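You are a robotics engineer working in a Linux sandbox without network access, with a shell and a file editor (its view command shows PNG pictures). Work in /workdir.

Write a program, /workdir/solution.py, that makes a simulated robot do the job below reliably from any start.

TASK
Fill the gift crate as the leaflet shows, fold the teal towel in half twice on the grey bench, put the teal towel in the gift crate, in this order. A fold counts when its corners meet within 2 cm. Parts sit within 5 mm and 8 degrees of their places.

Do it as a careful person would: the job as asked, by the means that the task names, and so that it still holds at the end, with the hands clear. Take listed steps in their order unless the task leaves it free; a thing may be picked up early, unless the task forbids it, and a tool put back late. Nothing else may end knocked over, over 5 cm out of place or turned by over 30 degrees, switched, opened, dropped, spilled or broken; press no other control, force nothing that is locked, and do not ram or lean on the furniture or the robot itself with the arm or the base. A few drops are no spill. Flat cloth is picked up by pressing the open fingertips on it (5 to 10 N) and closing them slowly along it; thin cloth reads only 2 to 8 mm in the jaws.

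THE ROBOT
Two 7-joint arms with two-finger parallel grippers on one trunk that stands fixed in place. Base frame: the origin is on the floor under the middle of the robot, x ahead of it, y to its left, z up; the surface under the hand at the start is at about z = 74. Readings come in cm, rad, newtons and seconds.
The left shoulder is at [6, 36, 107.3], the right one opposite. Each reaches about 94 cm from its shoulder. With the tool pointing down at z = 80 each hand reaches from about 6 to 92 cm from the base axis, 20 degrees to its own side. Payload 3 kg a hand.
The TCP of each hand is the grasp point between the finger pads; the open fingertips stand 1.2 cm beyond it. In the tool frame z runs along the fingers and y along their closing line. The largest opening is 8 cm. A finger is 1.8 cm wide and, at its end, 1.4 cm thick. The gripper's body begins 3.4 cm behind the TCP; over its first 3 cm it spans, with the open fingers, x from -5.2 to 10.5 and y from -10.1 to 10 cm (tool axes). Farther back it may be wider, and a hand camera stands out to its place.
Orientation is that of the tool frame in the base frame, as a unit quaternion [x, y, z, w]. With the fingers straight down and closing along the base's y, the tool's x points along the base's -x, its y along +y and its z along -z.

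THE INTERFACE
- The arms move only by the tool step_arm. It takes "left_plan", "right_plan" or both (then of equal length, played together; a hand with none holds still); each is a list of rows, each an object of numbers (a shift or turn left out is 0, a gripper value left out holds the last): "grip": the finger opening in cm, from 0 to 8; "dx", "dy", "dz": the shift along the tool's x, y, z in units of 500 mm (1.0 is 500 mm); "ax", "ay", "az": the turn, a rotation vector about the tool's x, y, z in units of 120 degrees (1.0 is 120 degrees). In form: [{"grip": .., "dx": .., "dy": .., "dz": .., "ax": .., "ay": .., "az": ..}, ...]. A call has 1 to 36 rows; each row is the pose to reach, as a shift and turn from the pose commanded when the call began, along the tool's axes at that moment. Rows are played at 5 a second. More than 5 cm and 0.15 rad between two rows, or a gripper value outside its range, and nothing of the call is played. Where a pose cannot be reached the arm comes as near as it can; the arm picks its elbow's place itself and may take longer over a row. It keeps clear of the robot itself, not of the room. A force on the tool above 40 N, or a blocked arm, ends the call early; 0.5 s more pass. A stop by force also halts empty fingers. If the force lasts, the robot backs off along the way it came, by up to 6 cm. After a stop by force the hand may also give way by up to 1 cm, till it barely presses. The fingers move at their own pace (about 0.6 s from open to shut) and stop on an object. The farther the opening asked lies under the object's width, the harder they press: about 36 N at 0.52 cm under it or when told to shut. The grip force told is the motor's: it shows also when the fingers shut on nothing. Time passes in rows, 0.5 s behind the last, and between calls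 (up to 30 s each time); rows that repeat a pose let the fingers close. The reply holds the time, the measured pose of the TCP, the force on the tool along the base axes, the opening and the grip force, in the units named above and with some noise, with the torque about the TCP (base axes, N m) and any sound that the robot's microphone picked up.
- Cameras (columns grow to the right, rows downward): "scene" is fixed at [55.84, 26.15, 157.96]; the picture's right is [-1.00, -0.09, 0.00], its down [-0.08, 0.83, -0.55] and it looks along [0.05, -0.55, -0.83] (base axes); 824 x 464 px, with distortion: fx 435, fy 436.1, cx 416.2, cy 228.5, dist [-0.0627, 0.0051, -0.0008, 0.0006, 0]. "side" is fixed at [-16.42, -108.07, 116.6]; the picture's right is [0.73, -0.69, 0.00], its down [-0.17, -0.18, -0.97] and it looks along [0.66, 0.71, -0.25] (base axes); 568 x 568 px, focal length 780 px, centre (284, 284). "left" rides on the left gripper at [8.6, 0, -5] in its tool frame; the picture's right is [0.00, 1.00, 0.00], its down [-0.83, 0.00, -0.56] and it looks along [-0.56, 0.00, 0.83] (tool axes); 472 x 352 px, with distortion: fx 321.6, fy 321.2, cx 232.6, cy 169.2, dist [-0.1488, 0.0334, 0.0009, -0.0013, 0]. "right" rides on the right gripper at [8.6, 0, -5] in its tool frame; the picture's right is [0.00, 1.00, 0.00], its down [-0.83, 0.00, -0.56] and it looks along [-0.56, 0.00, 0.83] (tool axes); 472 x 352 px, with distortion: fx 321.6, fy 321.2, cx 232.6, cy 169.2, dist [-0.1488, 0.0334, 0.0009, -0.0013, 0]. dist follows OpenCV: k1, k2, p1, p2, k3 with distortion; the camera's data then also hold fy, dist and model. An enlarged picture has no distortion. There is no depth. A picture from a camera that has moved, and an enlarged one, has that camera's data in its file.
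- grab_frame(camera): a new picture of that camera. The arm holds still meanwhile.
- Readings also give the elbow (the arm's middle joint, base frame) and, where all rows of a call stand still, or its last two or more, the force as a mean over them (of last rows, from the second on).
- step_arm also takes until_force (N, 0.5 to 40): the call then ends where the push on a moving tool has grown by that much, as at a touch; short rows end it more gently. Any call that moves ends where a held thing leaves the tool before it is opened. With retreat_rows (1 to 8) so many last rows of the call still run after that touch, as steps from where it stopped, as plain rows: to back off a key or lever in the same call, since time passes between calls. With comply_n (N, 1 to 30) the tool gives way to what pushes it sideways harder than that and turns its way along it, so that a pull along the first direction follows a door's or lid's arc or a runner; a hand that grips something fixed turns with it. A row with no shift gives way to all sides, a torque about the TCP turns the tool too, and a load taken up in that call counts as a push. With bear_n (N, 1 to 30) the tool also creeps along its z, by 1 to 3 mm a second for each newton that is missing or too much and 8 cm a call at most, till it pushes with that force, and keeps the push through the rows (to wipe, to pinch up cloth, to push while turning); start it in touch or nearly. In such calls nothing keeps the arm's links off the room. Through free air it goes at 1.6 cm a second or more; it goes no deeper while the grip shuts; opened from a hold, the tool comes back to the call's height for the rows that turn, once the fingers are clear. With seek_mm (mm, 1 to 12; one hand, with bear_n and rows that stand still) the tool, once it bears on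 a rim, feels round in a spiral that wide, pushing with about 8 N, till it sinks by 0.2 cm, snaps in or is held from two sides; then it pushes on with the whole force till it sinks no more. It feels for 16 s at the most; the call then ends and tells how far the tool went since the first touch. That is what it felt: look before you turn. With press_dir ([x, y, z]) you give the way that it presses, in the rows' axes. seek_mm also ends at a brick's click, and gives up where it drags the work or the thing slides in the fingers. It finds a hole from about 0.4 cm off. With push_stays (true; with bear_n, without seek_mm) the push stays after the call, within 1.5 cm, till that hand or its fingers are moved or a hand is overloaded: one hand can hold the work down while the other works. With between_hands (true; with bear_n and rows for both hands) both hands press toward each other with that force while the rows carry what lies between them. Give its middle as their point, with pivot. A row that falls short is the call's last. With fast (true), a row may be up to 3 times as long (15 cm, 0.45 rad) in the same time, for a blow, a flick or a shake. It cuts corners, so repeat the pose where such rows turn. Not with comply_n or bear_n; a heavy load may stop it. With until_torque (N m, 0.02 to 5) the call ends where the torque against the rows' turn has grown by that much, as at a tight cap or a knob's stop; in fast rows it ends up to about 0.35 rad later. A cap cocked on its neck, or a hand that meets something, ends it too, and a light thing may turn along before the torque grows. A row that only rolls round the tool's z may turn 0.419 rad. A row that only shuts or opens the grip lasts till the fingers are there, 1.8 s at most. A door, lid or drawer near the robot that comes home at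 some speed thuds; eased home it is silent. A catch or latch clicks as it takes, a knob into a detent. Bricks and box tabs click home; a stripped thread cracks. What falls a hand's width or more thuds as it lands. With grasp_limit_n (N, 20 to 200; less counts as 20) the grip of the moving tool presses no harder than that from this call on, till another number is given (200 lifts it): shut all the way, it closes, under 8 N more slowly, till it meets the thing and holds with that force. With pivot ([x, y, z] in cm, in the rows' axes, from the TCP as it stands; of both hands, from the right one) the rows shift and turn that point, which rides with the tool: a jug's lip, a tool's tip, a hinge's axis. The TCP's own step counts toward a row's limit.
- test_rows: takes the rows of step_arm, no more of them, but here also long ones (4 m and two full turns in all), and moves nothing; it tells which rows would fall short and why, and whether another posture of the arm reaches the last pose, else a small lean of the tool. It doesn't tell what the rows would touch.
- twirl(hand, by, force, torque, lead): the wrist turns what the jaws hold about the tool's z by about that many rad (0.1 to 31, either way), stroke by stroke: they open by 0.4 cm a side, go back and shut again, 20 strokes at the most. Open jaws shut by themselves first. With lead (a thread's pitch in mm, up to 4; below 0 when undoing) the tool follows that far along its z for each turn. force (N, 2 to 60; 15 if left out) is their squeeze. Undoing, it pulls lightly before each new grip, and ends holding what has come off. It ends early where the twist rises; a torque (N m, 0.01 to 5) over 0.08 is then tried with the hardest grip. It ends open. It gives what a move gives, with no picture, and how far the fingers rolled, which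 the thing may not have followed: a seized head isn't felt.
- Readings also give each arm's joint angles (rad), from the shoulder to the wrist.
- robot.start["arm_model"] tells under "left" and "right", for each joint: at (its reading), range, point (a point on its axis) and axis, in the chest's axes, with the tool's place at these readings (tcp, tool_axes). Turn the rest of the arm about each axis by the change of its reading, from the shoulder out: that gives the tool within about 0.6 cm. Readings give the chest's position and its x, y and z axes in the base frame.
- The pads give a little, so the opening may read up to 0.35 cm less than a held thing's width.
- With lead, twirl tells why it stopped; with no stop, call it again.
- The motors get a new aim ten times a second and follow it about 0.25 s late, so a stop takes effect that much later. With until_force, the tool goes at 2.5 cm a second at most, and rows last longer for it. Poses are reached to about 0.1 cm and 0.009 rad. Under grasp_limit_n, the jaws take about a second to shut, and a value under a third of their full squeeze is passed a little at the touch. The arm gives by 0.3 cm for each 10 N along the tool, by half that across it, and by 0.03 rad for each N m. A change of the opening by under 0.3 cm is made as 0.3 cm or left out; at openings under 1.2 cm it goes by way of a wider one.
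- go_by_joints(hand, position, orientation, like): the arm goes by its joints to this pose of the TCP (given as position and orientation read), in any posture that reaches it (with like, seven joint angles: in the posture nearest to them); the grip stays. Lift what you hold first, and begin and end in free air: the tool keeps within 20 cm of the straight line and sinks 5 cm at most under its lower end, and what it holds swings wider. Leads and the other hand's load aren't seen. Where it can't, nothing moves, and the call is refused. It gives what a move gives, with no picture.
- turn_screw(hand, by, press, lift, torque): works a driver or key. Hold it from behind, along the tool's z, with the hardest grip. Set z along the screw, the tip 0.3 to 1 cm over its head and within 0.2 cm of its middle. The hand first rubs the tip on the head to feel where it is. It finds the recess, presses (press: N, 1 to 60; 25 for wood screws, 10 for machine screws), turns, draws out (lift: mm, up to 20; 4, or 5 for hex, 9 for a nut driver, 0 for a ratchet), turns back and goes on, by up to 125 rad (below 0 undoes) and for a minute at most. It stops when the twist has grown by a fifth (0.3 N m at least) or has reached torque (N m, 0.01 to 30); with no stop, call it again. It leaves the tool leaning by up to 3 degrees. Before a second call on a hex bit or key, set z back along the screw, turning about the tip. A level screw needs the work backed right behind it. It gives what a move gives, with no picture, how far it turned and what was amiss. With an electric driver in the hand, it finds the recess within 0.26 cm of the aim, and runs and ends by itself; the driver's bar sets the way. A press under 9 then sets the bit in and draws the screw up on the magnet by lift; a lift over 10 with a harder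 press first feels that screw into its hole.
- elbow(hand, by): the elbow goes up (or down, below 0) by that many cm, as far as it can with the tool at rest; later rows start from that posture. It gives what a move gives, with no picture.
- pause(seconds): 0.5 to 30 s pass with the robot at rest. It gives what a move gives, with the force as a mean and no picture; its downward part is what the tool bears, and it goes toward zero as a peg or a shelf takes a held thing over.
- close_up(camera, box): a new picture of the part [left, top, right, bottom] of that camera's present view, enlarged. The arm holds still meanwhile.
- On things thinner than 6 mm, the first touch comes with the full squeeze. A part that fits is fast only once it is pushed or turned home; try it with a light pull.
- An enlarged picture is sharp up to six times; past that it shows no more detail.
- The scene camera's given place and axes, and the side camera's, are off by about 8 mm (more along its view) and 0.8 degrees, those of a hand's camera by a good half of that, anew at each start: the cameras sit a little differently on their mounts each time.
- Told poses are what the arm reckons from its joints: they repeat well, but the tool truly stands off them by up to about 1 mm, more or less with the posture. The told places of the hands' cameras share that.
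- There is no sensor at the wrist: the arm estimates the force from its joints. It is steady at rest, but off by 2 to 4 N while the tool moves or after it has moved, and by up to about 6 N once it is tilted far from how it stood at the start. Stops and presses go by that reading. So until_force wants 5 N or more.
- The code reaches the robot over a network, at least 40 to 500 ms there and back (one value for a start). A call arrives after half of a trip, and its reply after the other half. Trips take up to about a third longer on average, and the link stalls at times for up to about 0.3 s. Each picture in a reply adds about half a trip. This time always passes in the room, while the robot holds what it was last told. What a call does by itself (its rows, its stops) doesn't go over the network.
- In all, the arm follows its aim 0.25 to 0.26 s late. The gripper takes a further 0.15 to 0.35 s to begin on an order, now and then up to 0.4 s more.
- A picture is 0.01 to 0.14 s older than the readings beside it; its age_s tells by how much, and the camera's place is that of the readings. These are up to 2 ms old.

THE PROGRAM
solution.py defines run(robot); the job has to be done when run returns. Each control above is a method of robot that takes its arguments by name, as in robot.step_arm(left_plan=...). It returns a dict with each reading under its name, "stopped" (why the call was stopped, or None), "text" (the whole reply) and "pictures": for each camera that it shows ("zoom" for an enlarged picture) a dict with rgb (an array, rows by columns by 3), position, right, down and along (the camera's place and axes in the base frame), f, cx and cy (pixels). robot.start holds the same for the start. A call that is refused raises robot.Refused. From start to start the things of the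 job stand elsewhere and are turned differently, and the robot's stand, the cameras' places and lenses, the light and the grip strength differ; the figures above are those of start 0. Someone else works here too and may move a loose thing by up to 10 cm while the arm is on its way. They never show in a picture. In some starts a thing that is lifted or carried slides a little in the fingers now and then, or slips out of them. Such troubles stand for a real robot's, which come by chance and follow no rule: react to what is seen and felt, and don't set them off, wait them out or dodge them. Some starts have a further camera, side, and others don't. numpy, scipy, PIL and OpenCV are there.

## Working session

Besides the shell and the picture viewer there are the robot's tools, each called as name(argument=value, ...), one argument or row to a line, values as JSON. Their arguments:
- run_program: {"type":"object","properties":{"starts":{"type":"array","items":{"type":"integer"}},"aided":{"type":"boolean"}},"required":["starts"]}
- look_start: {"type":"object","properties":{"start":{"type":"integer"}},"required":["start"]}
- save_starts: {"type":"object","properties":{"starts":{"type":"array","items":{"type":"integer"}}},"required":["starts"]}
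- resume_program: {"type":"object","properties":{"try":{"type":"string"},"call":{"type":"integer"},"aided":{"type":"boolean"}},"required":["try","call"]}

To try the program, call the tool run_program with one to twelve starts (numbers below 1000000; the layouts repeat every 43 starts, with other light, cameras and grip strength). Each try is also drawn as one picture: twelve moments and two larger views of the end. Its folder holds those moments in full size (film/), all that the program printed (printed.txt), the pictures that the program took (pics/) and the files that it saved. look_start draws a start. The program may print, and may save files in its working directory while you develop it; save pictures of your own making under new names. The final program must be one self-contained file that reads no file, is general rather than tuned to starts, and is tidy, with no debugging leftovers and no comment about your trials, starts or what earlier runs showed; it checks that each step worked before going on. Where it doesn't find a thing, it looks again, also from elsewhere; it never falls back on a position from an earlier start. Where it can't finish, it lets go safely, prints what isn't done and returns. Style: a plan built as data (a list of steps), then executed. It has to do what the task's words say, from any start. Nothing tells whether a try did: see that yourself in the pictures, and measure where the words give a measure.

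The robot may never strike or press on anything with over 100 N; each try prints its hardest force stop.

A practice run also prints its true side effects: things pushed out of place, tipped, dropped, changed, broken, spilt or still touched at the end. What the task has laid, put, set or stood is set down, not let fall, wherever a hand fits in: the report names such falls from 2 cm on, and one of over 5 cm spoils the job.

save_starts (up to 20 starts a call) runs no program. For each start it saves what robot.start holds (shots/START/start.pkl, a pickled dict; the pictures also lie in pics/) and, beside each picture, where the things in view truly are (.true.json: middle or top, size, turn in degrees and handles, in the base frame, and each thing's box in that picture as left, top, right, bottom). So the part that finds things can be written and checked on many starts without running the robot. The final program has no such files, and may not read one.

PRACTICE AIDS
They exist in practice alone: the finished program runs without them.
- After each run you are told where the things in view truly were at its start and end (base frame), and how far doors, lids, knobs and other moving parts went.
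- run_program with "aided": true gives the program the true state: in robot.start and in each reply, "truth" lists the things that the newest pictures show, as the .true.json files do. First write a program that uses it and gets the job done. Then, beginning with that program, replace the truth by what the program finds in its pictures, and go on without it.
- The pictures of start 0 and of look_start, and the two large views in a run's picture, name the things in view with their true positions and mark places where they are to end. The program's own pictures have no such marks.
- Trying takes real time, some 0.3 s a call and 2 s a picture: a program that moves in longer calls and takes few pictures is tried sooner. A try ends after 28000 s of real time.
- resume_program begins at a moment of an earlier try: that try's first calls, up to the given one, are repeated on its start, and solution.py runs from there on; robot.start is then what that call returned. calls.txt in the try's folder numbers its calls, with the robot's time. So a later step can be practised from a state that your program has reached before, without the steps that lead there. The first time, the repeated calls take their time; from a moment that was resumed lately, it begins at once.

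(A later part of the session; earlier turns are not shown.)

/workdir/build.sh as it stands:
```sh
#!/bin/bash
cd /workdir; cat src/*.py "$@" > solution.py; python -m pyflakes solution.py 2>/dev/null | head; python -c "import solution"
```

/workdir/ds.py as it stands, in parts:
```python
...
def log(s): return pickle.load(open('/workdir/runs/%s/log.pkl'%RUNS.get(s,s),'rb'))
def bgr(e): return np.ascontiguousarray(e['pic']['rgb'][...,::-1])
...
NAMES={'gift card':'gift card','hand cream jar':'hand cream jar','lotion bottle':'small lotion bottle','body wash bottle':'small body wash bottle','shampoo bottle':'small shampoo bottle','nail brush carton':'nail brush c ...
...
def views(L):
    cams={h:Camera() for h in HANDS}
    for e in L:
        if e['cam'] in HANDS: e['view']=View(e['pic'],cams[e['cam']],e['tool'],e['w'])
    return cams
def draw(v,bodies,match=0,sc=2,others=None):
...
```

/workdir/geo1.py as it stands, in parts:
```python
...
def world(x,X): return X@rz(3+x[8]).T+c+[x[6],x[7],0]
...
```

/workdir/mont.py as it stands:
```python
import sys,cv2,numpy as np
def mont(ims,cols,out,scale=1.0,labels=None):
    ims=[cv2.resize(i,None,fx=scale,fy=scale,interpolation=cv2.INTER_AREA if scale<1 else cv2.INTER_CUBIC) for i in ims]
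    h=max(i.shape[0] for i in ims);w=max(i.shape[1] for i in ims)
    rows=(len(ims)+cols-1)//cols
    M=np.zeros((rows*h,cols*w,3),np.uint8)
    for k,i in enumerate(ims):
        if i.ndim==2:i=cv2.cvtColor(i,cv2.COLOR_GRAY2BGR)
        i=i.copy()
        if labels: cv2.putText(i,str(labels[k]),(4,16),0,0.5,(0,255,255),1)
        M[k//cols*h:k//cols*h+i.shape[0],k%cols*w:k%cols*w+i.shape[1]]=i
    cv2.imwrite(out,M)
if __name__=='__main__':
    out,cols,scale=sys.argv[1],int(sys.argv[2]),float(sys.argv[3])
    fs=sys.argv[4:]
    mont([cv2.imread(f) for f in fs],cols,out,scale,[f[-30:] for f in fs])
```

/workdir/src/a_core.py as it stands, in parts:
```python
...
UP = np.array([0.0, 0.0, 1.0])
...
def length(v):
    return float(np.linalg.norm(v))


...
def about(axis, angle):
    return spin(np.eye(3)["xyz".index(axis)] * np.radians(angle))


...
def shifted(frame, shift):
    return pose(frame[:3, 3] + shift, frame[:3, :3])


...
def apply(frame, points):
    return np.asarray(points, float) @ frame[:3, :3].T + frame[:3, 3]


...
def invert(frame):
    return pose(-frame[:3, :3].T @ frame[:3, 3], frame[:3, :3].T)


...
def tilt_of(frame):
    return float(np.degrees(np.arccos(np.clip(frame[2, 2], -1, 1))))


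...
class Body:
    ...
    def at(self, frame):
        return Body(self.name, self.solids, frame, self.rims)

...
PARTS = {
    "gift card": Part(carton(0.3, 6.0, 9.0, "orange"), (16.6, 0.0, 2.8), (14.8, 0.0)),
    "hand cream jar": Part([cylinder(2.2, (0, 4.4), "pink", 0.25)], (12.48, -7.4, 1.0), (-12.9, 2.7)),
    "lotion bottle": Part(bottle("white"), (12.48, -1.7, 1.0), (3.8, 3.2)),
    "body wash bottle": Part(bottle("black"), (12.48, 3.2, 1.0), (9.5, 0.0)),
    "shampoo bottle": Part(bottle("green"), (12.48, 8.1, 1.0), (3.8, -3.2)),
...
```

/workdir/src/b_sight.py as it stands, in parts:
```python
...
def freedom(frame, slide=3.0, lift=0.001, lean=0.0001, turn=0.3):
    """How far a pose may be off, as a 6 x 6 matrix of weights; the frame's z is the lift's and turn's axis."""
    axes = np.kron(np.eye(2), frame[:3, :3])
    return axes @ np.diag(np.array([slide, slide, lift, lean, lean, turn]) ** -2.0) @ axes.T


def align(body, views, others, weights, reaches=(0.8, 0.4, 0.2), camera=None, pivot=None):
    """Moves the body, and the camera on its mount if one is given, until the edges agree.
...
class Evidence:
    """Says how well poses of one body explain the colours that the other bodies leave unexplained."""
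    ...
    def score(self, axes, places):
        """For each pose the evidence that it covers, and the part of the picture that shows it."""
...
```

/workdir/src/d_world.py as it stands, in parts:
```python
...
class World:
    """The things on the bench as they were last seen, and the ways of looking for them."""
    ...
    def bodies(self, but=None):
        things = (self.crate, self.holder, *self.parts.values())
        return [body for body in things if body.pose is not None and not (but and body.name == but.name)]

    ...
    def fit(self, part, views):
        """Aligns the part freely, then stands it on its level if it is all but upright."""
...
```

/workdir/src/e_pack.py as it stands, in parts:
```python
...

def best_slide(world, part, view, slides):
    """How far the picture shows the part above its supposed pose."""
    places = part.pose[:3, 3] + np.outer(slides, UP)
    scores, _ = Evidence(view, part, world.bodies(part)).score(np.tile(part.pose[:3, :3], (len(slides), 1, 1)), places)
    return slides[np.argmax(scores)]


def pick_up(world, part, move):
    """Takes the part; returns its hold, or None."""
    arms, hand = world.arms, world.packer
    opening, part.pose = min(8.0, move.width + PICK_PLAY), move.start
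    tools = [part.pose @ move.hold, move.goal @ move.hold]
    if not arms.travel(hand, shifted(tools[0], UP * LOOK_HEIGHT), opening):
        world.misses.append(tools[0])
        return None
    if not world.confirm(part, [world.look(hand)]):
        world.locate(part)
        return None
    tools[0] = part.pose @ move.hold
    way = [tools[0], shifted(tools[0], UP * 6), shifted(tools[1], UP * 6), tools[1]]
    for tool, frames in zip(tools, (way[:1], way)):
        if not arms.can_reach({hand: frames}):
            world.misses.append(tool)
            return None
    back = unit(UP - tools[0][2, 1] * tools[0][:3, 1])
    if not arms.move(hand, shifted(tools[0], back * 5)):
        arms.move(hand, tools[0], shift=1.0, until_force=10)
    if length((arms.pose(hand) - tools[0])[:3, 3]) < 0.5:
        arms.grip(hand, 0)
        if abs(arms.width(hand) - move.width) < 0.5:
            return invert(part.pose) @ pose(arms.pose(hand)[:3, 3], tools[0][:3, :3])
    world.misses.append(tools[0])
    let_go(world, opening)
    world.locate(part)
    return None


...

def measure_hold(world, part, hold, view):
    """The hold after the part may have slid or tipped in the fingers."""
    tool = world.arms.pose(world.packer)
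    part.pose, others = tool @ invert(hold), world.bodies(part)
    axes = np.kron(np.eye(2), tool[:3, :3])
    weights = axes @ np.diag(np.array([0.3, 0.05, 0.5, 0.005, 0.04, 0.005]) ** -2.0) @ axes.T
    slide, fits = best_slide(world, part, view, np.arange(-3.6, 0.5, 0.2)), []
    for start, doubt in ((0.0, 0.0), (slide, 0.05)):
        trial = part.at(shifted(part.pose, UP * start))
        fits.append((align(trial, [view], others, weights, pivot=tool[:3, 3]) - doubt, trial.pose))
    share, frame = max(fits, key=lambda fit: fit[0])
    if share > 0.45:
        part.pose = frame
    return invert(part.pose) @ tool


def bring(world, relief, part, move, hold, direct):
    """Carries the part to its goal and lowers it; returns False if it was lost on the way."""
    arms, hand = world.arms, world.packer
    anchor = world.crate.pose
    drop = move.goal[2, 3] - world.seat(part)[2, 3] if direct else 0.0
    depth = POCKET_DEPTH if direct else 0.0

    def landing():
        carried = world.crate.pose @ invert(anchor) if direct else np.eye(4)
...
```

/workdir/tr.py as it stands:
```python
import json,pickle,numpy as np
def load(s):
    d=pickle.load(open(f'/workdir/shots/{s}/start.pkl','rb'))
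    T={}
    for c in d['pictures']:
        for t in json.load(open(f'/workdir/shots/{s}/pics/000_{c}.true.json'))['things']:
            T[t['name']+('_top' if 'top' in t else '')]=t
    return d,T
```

```bash
cd /workdir && mkdir -p bak && cp -r src bak/src1 && head -c 1500 runs/029_start100/calls.txt; echo; sed -n 1,30p runs/029_start11/trace.txt | cut -c1-130 | grep -v SEEK; grep -A2 "soap" runs/029_start36/trace.txt; python - <<'E'
from ds import *
L=log('029_start11')
for i in range(19,31):
    e=L[i]; t=e['T']['small shampoo bottle']; print(i,e['n'],e['tag'],e['tool'][:3,3],e['w'],t['centre'],t['tilt'],e['T']['gift crate']['centre'],e['poses']['gift crate'][:3,3].round(1))
mont([bgr(L[i]) for i in (21,22,23,24,25,26)],3,'v/a.png',1)
E
```

```text
1 1.8 s step_arm
2 1.9 s grab_frame
3 4.0 s step_arm
4 4.2 s grab_frame
5 6.2 s step_arm
6 8.5 s step_arm
7 8.7 s grab_frame
8 11.3 s step_arm
9 11.4 s grab_frame
10 14.1 s step_arm
11 14.2 s grab_frame
12 16.3 s step_arm
13 16.4 s grab_frame
14 19.1 s step_arm
15 19.2 s grab_frame
16 20.9 s step_arm
17 21.0 s grab_frame
18 23.7 s step_arm
19 23.8 s grab_frame
20 30.1 s step_arm
21 30.2 s grab_frame
22 30.4 s test_rows
23 30.5 s test_rows
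24 31.3 s step_arm
25 33.9 s step_arm
26 35.7 s step_arm
27 36.9 s step_arm
28 39.5 s step_arm
29 39.6 s grab_frame
30 40.9 s step_arm
31 43.1 s step_arm
32 44.4 s step_arm
33 46.0 s step_arm
34 46.1 s grab_frame
35 57.3 s step_arm
36 57.4 s grab_frame
37 57.6 s test_rows
38 57.7 s test_rows
39 58.5 s step_arm
40 61.2 s step_arm
41 62.9 s step_arm
42 64.1 s step_arm
43 68.3 s step_arm
44 68.4 s grab_frame
45 69.6 s step_arm
46 71.0 s step_arm
47 72.6 s step_arm
48 74.3 s step_arm
49 74.5 s grab_frame
50 78.6 s step_arm
51 78.7 s grab_frame
52 78.9 s test_rows
53 79.0 s test_rows
54 79.9 s step_arm
55 82.5 s step_arm
56 84.2 s step_arm
57 85.5 s step_arm
58 89.1 s step_arm
59 89.2 s grab_frame
60 90.5 s step_arm
61 92.9 s step_arm
62 94.1 s step_arm
63 95.7 s step_arm
64 95.8 s grab_frame
65 100.0 s step_arm
66 100.1 s grab_frame
67 100.3 s test_rows
68 100.4 s test_rows
69 101.2 s step_arm
70 103.8 s step_arm
71 105.7 s step_arm
72 107.0 s step_arm
73 111.0 s step_arm
74 111.1 s grab_frame
75 112.4 s step_arm
76 114.6 s step_arm
77 116.5 s s
19|21 stock right worst (0.34200572132791296, 'lip balm')
19|21 gift card c0.2 w6.0 [ 0.35  0.   -3.  ] tw3 l0 tw-13 l0 direct dz0.0
32|43 hand crea c4.4 w4.4 [0.35 0.   0.  ] tw-1 l0 tw6 l0 direct dz1.2
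45|70 lotion bo c1.9 w3.2 [ 0.  0. -3.] tw-30 l18 tw17 l18 direct dz0.0
58|90 body wash c1.9 w3.2 [ 0.  0. -3.] tw1 l9 tw-76 l9 direct dz0.0
71|110 shampoo b c1.3 w3.2 [ 0.  0. -3.] tw3 l0 tw69 l0 direct dz0.0
82|142   STOP ['bring'] stopped in row 3 (right hand): it sank and bears again, or i
88|159   STOP ['bring'] stopped in row 3 (right hand): it sank and bears again, or i
92|163   STOP ['bring'] stopped in row 2 (right hand): the force on the tool passed 
93|180   STOP ['bring'] stopped in row 3 (right hand): it sank and bears again, or i
99|198   STOP ['bring'] stopped in row 3 (right hand): it sank and bears again, or i
102|201   unconfirmed [] shampoo b err [-0.9  -0.27  0.  ] tilt 0/0 LOG 27
108|212   LOCATED shampoo b crate xy [12.48  8.1   5.4 ] axis [0. 0. 1.] err [-0.03 -0.06  0.  ] tilt 0/0 packed LOG 30
108|212 nail brus c1.8 w2.0 [ 0.   0.  -0.6] tw3 l0 tw75 l0 direct dz0.0
121|237 lip balm c0.7 w1.9 [ 0.   0.  -1.2] tw-26 l5 tw-6 l0 direct dz0.0
129|253   hold changed [-0.09  0.02 -0.43] 1 deg err [0.2  0.06 0.13] tilt 1/5
135|277 scent rol c0.6 w1.9 [ 0.   0.  -2.1] tw0 l0 tw41 l0 direct dz0.0
148|296 soap cart c2.6 w2.2 [ 0.   0.  -0.6] tw-86 l0 tw63 l0 direct dz0.4
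167|333   LOCATED soap cart crate xy [6.47 7.   4.1 ] axis [0. 0. 1.] err [-0.07 -0.09  0.  ] tilt 0/0 packed LOG 45
168|338 end
123|258 soap cart c2.6 w2.2 [ 0.   0.  -0.6] tw-80 l0 tw76 l0 direct dz0.4
125|268   not picked
125|268 soap cart c2.9 w2.2 [ 0.   0.  -0.6] tw-80 l0 tw-103 l0 direct dz0.4
144|306   LOCATED soap cart crate xy [6.47 7.   4.1 ] axis [0. 0. 1.] err [-0.02 -0.1   0.  ] tilt 0/0 packed LOG 40
145|312 end
19 66 bring [ 72.71 -16.33  85.19] 3.14 [62.9, -42.7, 78.8] 0 [60.1, -19.5, 76.5] [ 60.2 -19.5  74. ]
20 71  [ 72.68 -16.53  89.62] 3.93 [62.9, -42.7, 78.8] 0 [60.1, -19.5, 76.5] [ 60.3 -19.6  74. ]
21 73 pick_up [ 63.13 -42.82  88.29] 4.42 [62.9, -42.7, 78.8] 0 [60.1, -19.5, 76.5] [ 60.3 -19.6  74. ]
22 79 bring [ 72.76 -11.6   89.22] 3.04 [73.1, -11.3, 86.2] 14 [60.1, -19.4, 76.5] [ 60.3 -19.6  74. ]
23 85 bring [ 72.72 -11.48  86.18] 3.02 [73.1, -10.9, 83.2] 13 [60.5, -19.0, 76.5] [ 60.1 -19.5  74. ]
24 91 bring [ 73.19 -11.24  86.53] 3.02 [73.5, -10.7, 83.5] 12 [61.0, -18.4, 76.5] [ 60.5 -19.   74. ]
25 96 bring [ 73.8  -10.86  86.59] 3.01 [74.1, -10.3, 83.5] 12 [61.5, -18.1, 76.5] [ 61.  -18.5  74. ]
26 102  [ 74.15 -11.17  91.84] 3.91 [75.3, -10.4, 79.4] 0 [62.2, -17.5, 76.5] [ 61.5 -18.1  74. ]
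27 104 locate [ 69.2   -6.33 100.05] 3.91 [75.3, -10.4, 79.4] 0 [62.2, -17.5, 76.5] [ 61.5 -18.1  74. ]
28 106 locate [ 73.21 -17.3  100.15] 3.91 [75.3, -10.4, 79.4] 0 [62.2, -17.5, 76.5] [ 61.5 -18.1  74. ]
29 108 locate [ 72.02 -11.6  100.88] 3.91 [75.3, -10.4, 79.4] 0 [62.2, -17.5, 76.5] [ 61.5 -18.1  74. ]
30 110 pick_up [ 46.52 -48.16  86.71] 3.21 [75.3, -10.4, 79.4] 0 [62.2, -17.5, 76.5] [ 62.2 -17.6  74. ]
```

View /workdir/v/a.png

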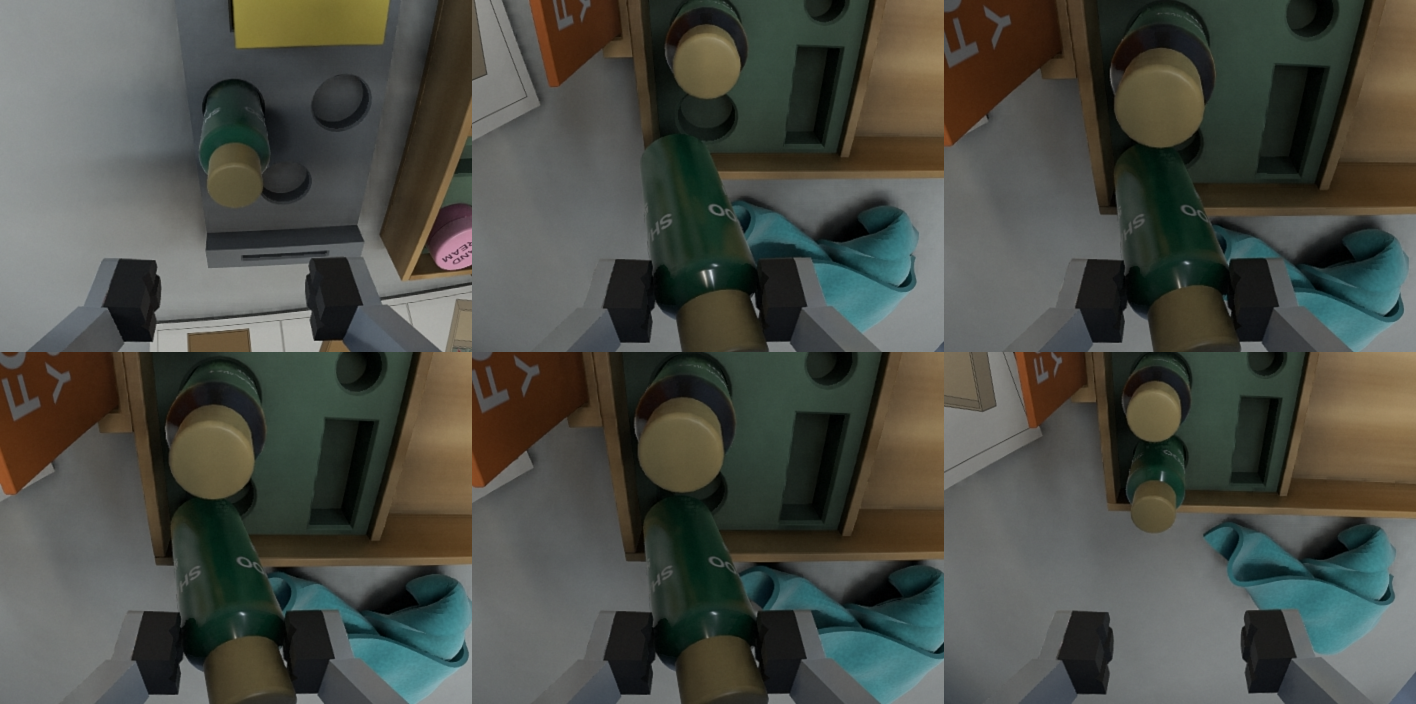

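```bash
cd /workdir && ls runs/029_start100 runs/029_start100/film | head -30; python - <<'E'
from tr import load
import numpy as np
for s in (14,15,16,100-86):
    d,T=load(s); print(s,d['left_position'],d['left_joint angles'],d['left_elbow'],d['right_position'])
print(d['arm_model']['left'])
E
python - <<'E'
import cv2,glob
from mont import mont
f=sorted(glob.glob('/workdir/runs/029_start100/film/*'))
mont([cv2.imread(x) for x in (f[0],f[1],f[-1])],3,'/workdir/v/a.png',.6)
E
```

```text
runs/029_start100:
calls.txt
film
film.png
log.pkl
pics
printed.txt
solution.py
trace.txt

runs/029_start100/film:
00_0s.png
01_16s.png
02_36s.png
03_57s.png
04_74s.png
05_91s.png
06_107s.png
07_129s.png
08_159s.png
09_194s.png
10_232s.png
11_269s.png
14 [55.33, 0.45, 104.85] [0.525, 0.199, 0.105, 1.871, -0.024, 1.072, 0.641] [17.92, 28.1, 136.59] [47.52, -39.56, 102.41]
15 [55.84, -1.03, 101.19] [0.565, 0.272, 0.079, 1.864, -0.024, 1.005, 0.656] [19.5, 26.61, 135.49] [39.63, -43.76, 104.95]
16 [40.81, 4.05, 108.22] [0.614, -0.232, 0.124, 2.297, 0.024, 1.079, 0.726] [6.01, 34.8, 139.91] [45.47, -34.92, 105.16]
14 [55.33, 0.45, 104.85] [0.525, 0.199, 0.105, 1.871, -0.024, 1.072, 0.641] [17.92, 28.1, 136.59] [47.52, -39.56, 102.41]
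{'at': [0.52622, 0.19949, 0.10489, 1.87064, -0.02374, 1.07216, 0.64001], 'range': [[-2.86234, 2.86234], [-1.72788, 1.72788], [-2.86234, 2.86234], [0.10472, 3.03687], [-2.86234, 2.86234], [-0.57596, 3.12414], [-3.64774, 2.07694]], 'point': [[6.0, 36.0, 0.0], [6.0, 36.0, 0.0], [11.42, 32.85, 30.97], [17.94, 28.07, 29.35], [48.26, 5.72, 18.24], [48.26, 5.72, 18.24], [55.33, 0.46, 7.54]], 'axis': [[0.0, 0.0, -1.0], [0.5022, 0.8648, 0.0], [-0.1714, 0.0996, -0.9802], [0.5882, 0.8085, -0.0208], [-0.7044, 0.5248, 0.4779], [0.5974, 0.8019, 0.0], [-0.0003, 0.0002, 1.0]], 'slides': [False, False, False, False, False, False, False], 'tcp': [55.33, 0.46, -2.46], 'tool_axes': [[-1.0, 0.0003, -0.0003], [0.0003, 1.0, -0.0002], [0.0003, -0.0002, -1.0]]}
```

View /workdir/v/a.png

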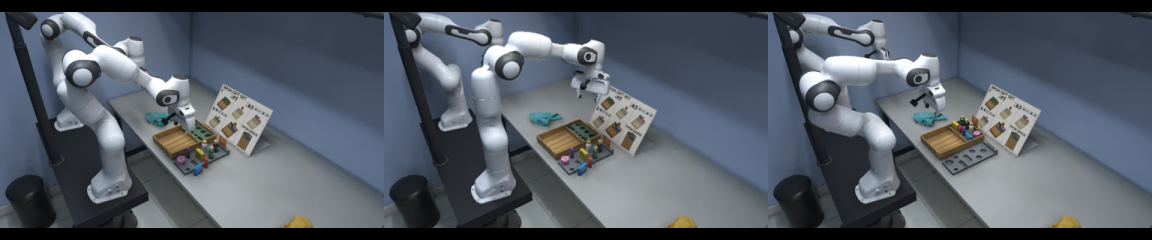

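```bash
cd /workdir && python - <<'E'
s=open('src/e_pack.py').read()
a=s.index('def best_slide'); b=s.index('def pick_up')
s=s[:a]+'''def likeliest(world, part, view, frames):
    """The pose, among many, whose colours the picture bears out best."""
    frames = np.array(frames)
    return frames[Evidence(view, part, world.bodies(part)).score(frames[:, :3, :3], frames[:, :3, 3])[0].argmax()]


def best_fit(world, part, view, starts, weights, pivot=None):
    """Aligns the part from several poses, of which the first is favoured; returns the share and the pose."""
    fits = []
    for start in starts:
        trial = part.at(start)
        share = align(trial, [view], world.bodies(part), weights, (1.0, 0.5, 0.3, 0.2), pivot=pivot)
        fits.append((share - 0.06 * bool(fits), trial.pose))
    return max(fits, key=lambda fit: fit[0])


'''+s[b:]
a=s.index('def measure_hold'); b=s.index('def bring')
s=s[:a]+'''def measure_hold(world, part, hold, view):
    """The hold after the part may have slid or tipped in the fingers."""
    tool = world.arms.pose(world.packer)
    expected, axes = tool @ invert(hold), np.kron(np.eye(2), tool[:3, :3])

    def tipped(pitch, roll, slide):
        return tool @ pose(axes=about("y", pitch) @ about("x", roll)) @ invert(tool) @ shifted(expected, -UP * slide)

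    def weights(*spread):
        return axes @ np.diag(np.array(spread) ** -2.0) @ axes.T

    share, frame = best_fit(world, part, view, [expected], weights(0.2, 0.05, 0.4, 0.01, 0.02, 0.005), tool[:3, 3])
    guess = likeliest(world, part, view, [tipped(*change) for change in product(
        range(-24, 25, 6), range(-15, 16, 5), np.arange(0, 3.3, 0.4))])
    starts = [guess] + [tipped(pitch, roll, 0.6) for pitch, roll in ((0, 0), (-12, 0), (12, 0), (0, -9), (0, 9))]
    loose = best_fit(world, part, view, starts, weights(0.3, 0.15, 0.6, 0.08, 0.08, 0.01), tool[:3, 3])
    if loose[0] > share + 0.04:
        share, frame = loose
    part.pose = frame if share > 0.4 else expected
    return invert(part.pose) @ tool


'''+s[b:]
open('src/e_pack.py','w').write(s)
E
./build.sh; cat > t_i.py <<'E'
from ds import *
np.set_printoptions(suppress=True,precision=2,linewidth=170)
class A:
    def pose(s,h): return s.t
for s in sys.argv[1:]:
    L=log(s); cams=views(L); w=World(A()); out=[]
    for i,e in enumerate(L):
        if e['tag']=='bring':
            j=max(k for k in range(i) if L[k]['tag']=='pick_up'); p=L[j]['poses']; hov=L[j]['tool']
            n=min(PARTS,key=lambda n:length((p[n]-hov)[:2,3])); hold=invert(p[n])@shifted(hov,-UP*8)
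            w.packer=e['cam']; w.arms.t=e['tool']; cams[e['cam']].mount=e['mount']
            for b in [w.crate,w.holder,*w.parts.values()]: b.pose=e['poses'].get(b.name)
            part=w.parts[n]; h2=measure_hold(w,part,hold,e['view']); t=e['T'][NAMES[n]]; ex=part.at(e['tool']@invert(hold))
            q=align(part.at(part.pose),[e['view']],w.bodies(part),freedom(part.pose,.01,.01,.001,.001),(.2,))
            er=length(part.middle-t['centre'])
            if er>.3 or abs(tilt_of(part.pose)-t['tilt'])>2 or t['tilt']>2 or q<.5: out.append('%d %s err%s (exp%s) tilt %.0f/%.0f q%.2f'%(i,n[:6],part.middle-t['centre'],ex.middle-t['centre'],tilt_of(part.pose),t['tilt'],q))
    print(s,*out,sep='\n   ')
E
time python t_i.py 029_start{11,100,101,102,103,104,105,36}
```

```text
029_start11
   19 body w err[ 0.06 -0.02 -0.23] (exp[ 0.06 -0.02 -0.23]) tilt 0/0 q0.12
   22 shampo err[-0.09 -0.09  0.17] (exp[-0.33 -0.45  1.53]) tilt 13/14 q0.66
   23 shampo err[-0.22 -0.29  0.72] (exp[-0.37 -0.71  1.49]) tilt 15/13 q0.67
   24 shampo err[-0.13 -0.23  0.49] (exp[-0.31 -0.69  1.54]) tilt 13/12 q0.57
   25 shampo err[-0.15 -0.24  0.67] (exp[-0.31 -0.7   1.6 ]) tilt 14/12 q0.63
   34 lip ba err[0.22 0.08 0.12] (exp[ 0.07  0.12 -0.39]) tilt 0/5 q1.00
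   37 scent  err[ 0.18  0.13 -0.25] (exp[ 0.24  0.18 -0.06]) tilt 1/0 q0.76
029_start100
   19 body w err[ 0.02 -0.02 -0.13] (exp[ 0.02 -0.02 -0.13]) tilt 0/0 q0.19
029_start101
   19 body w err[ 0.05 -0.05 -0.22] (exp[ 0.05 -0.05 -0.22]) tilt 0/0 q0.18
   34 scent  err[ 0.33  0.45 -0.28] (exp[ 0.34  0.49 -0.48]) tilt 1/2 q0.92
029_start102
   16 hand c err[-0.22  0.22 -0.  ] (exp[-0.12  0.13 -0.17]) tilt 0/1 q0.98
   19 lotion err[-0.33  0.22  0.  ] (exp[-0.29 -0.06 -0.07]) tilt 1/0 q0.77
   22 body w err[-0.41 -0.04  0.45] (exp[-0.17  0.24 -0.06]) tilt 16/0 q0.49
   25 shampo err[-0.34  0.07 -0.08] (exp[-0.06 -0.18 -0.03]) tilt 1/2 q0.62
   28 nail b err[-0.29  0.07 -0.11] (exp[-0.06 -0.19 -0.25]) tilt 1/0 q1.00
   34 lip ba err[-0.2   0.14  0.19] (exp[-0.26  0.09  0.04]) tilt 4/1 q0.90
   37 scent  err[-0.29 -0.07  0.02] (exp[-0.16 -0.36 -0.12]) tilt 3/1 q0.80
029_start103
   25 shampo err[0.13 0.15 0.05] (exp[ 0.11  0.14 -0.33]) tilt 0/1 q0.46
   28 nail b err[-0.18  0.41 -0.01] (exp[ 0.02  0.35 -0.27]) tilt 1/1 q1.00
029_start104
   22 body w err[ 0.07 -0.03  0.07] (exp[ 0.07 -0.03  0.07]) tilt 1/0 q0.31
   37 scent  err[ 0.22  0.45 -0.27] (exp[ 0.22  0.48 -0.43]) tilt 0/2 q0.91
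029_start105
   22 body w err[0.02 0.05 0.02] (exp[0.02 0.05 0.02]) tilt 0/0 q0.24
   34 lip ba err[ 0.32  0.14 -0.38] (exp[ 0.32  0.12 -0.77]) tilt 0/3 q1.00
   37 scent  err[ 0.26  0.5  -0.49] (exp[ 0.26  0.44 -0.67]) tilt 0/4 q0.94
029_start36
   19 body w err[0.04 0.01 0.02] (exp[0.04 0.01 0.02]) tilt 0/0 q0.36
   22 shampo err[-0.05 -0.24  0.31] (exp[-0.02  0.   -0.06]) tilt 1/2 q0.55
real	0m22.539s
user	0m22.575s
sys	0m0.140s
```

```bash
cd /workdir && cat > t_j.py <<'E'
from ds import *
np.set_printoptions(suppress=True,precision=2,linewidth=170)
class A:
    def pose(s,h): return s.t
ims=[]
for s,i in eval(sys.argv[1]):
    L=log(s); cams=views(L); w=World(A()); e=L[i]
    j=max(k for k in range(i) if L[k]['tag']=='pick_up'); p=L[j]['poses']; hov=L[j]['tool']
    n=min(PARTS,key=lambda n:length((p[n]-hov)[:2,3])); hold=invert(p[n])@shifted(hov,-UP*8)
    w.packer=e['cam']; w.arms.t=e['tool']; cams[e['cam']].mount=e['mount']
    for b in [w.crate,w.holder,*w.parts.values()]: b.pose=e['poses'].get(b.name)
    part=w.parts[n]; measure_hold(w,part,hold,e['view']); t=e['T'][NAMES[n]]
    print(n,'truth in tool',apply(invert(e['tool']),t['centre']),'mine',apply(invert(e['tool']),part.middle),'exp',apply(invert(hold),UP*part.height/2),t['size'],t['foot_top_z'],e['w'],'hover truth',L[j]['T'][NAMES[n]]['centre'],p[n][:3,3])
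    ims.append(draw(e['view'],[part],.3,2,w.bodies())[200:,250:720])
mont(ims,3,'v/a.png')
E
python t_j.py "[('029_start105',34),('029_start105',37),('029_start102',22)]"
```

```text
lip balm truth in tool [ 0.32 -0.07  0.81] mine [-0.03 -0.02  1.19] exp [-0.03 -0.03  1.58] [1.9, 1.9, 6.6] [80.0, 86.8] 1.84 hover truth [46.2, -38.5, 77.7] [ 45.88 -38.67  73.56]
scent roller truth in tool [ 0.53 -0.04  1.2 ] mine [-0.04 -0.01  1.69] exp [ 0.01 -0.03  1.87] [1.9, 1.9, 8.0] [80.0, 88.1] 1.82 hover truth [52.0, -30.3, 78.4] [ 51.7  -30.04  73.63]
body wash bottle truth in tool [-0.12 -0.    1.33] mine [ 0.   -0.36  0.86] exp [ 0.19 -0.01  1.35] [3.2, 3.2, 8.8] [79.5, 88.4] 3.12 hover truth [73.5, -39.5, 78.8] [ 73.61 -39.42  74.4 ]
```

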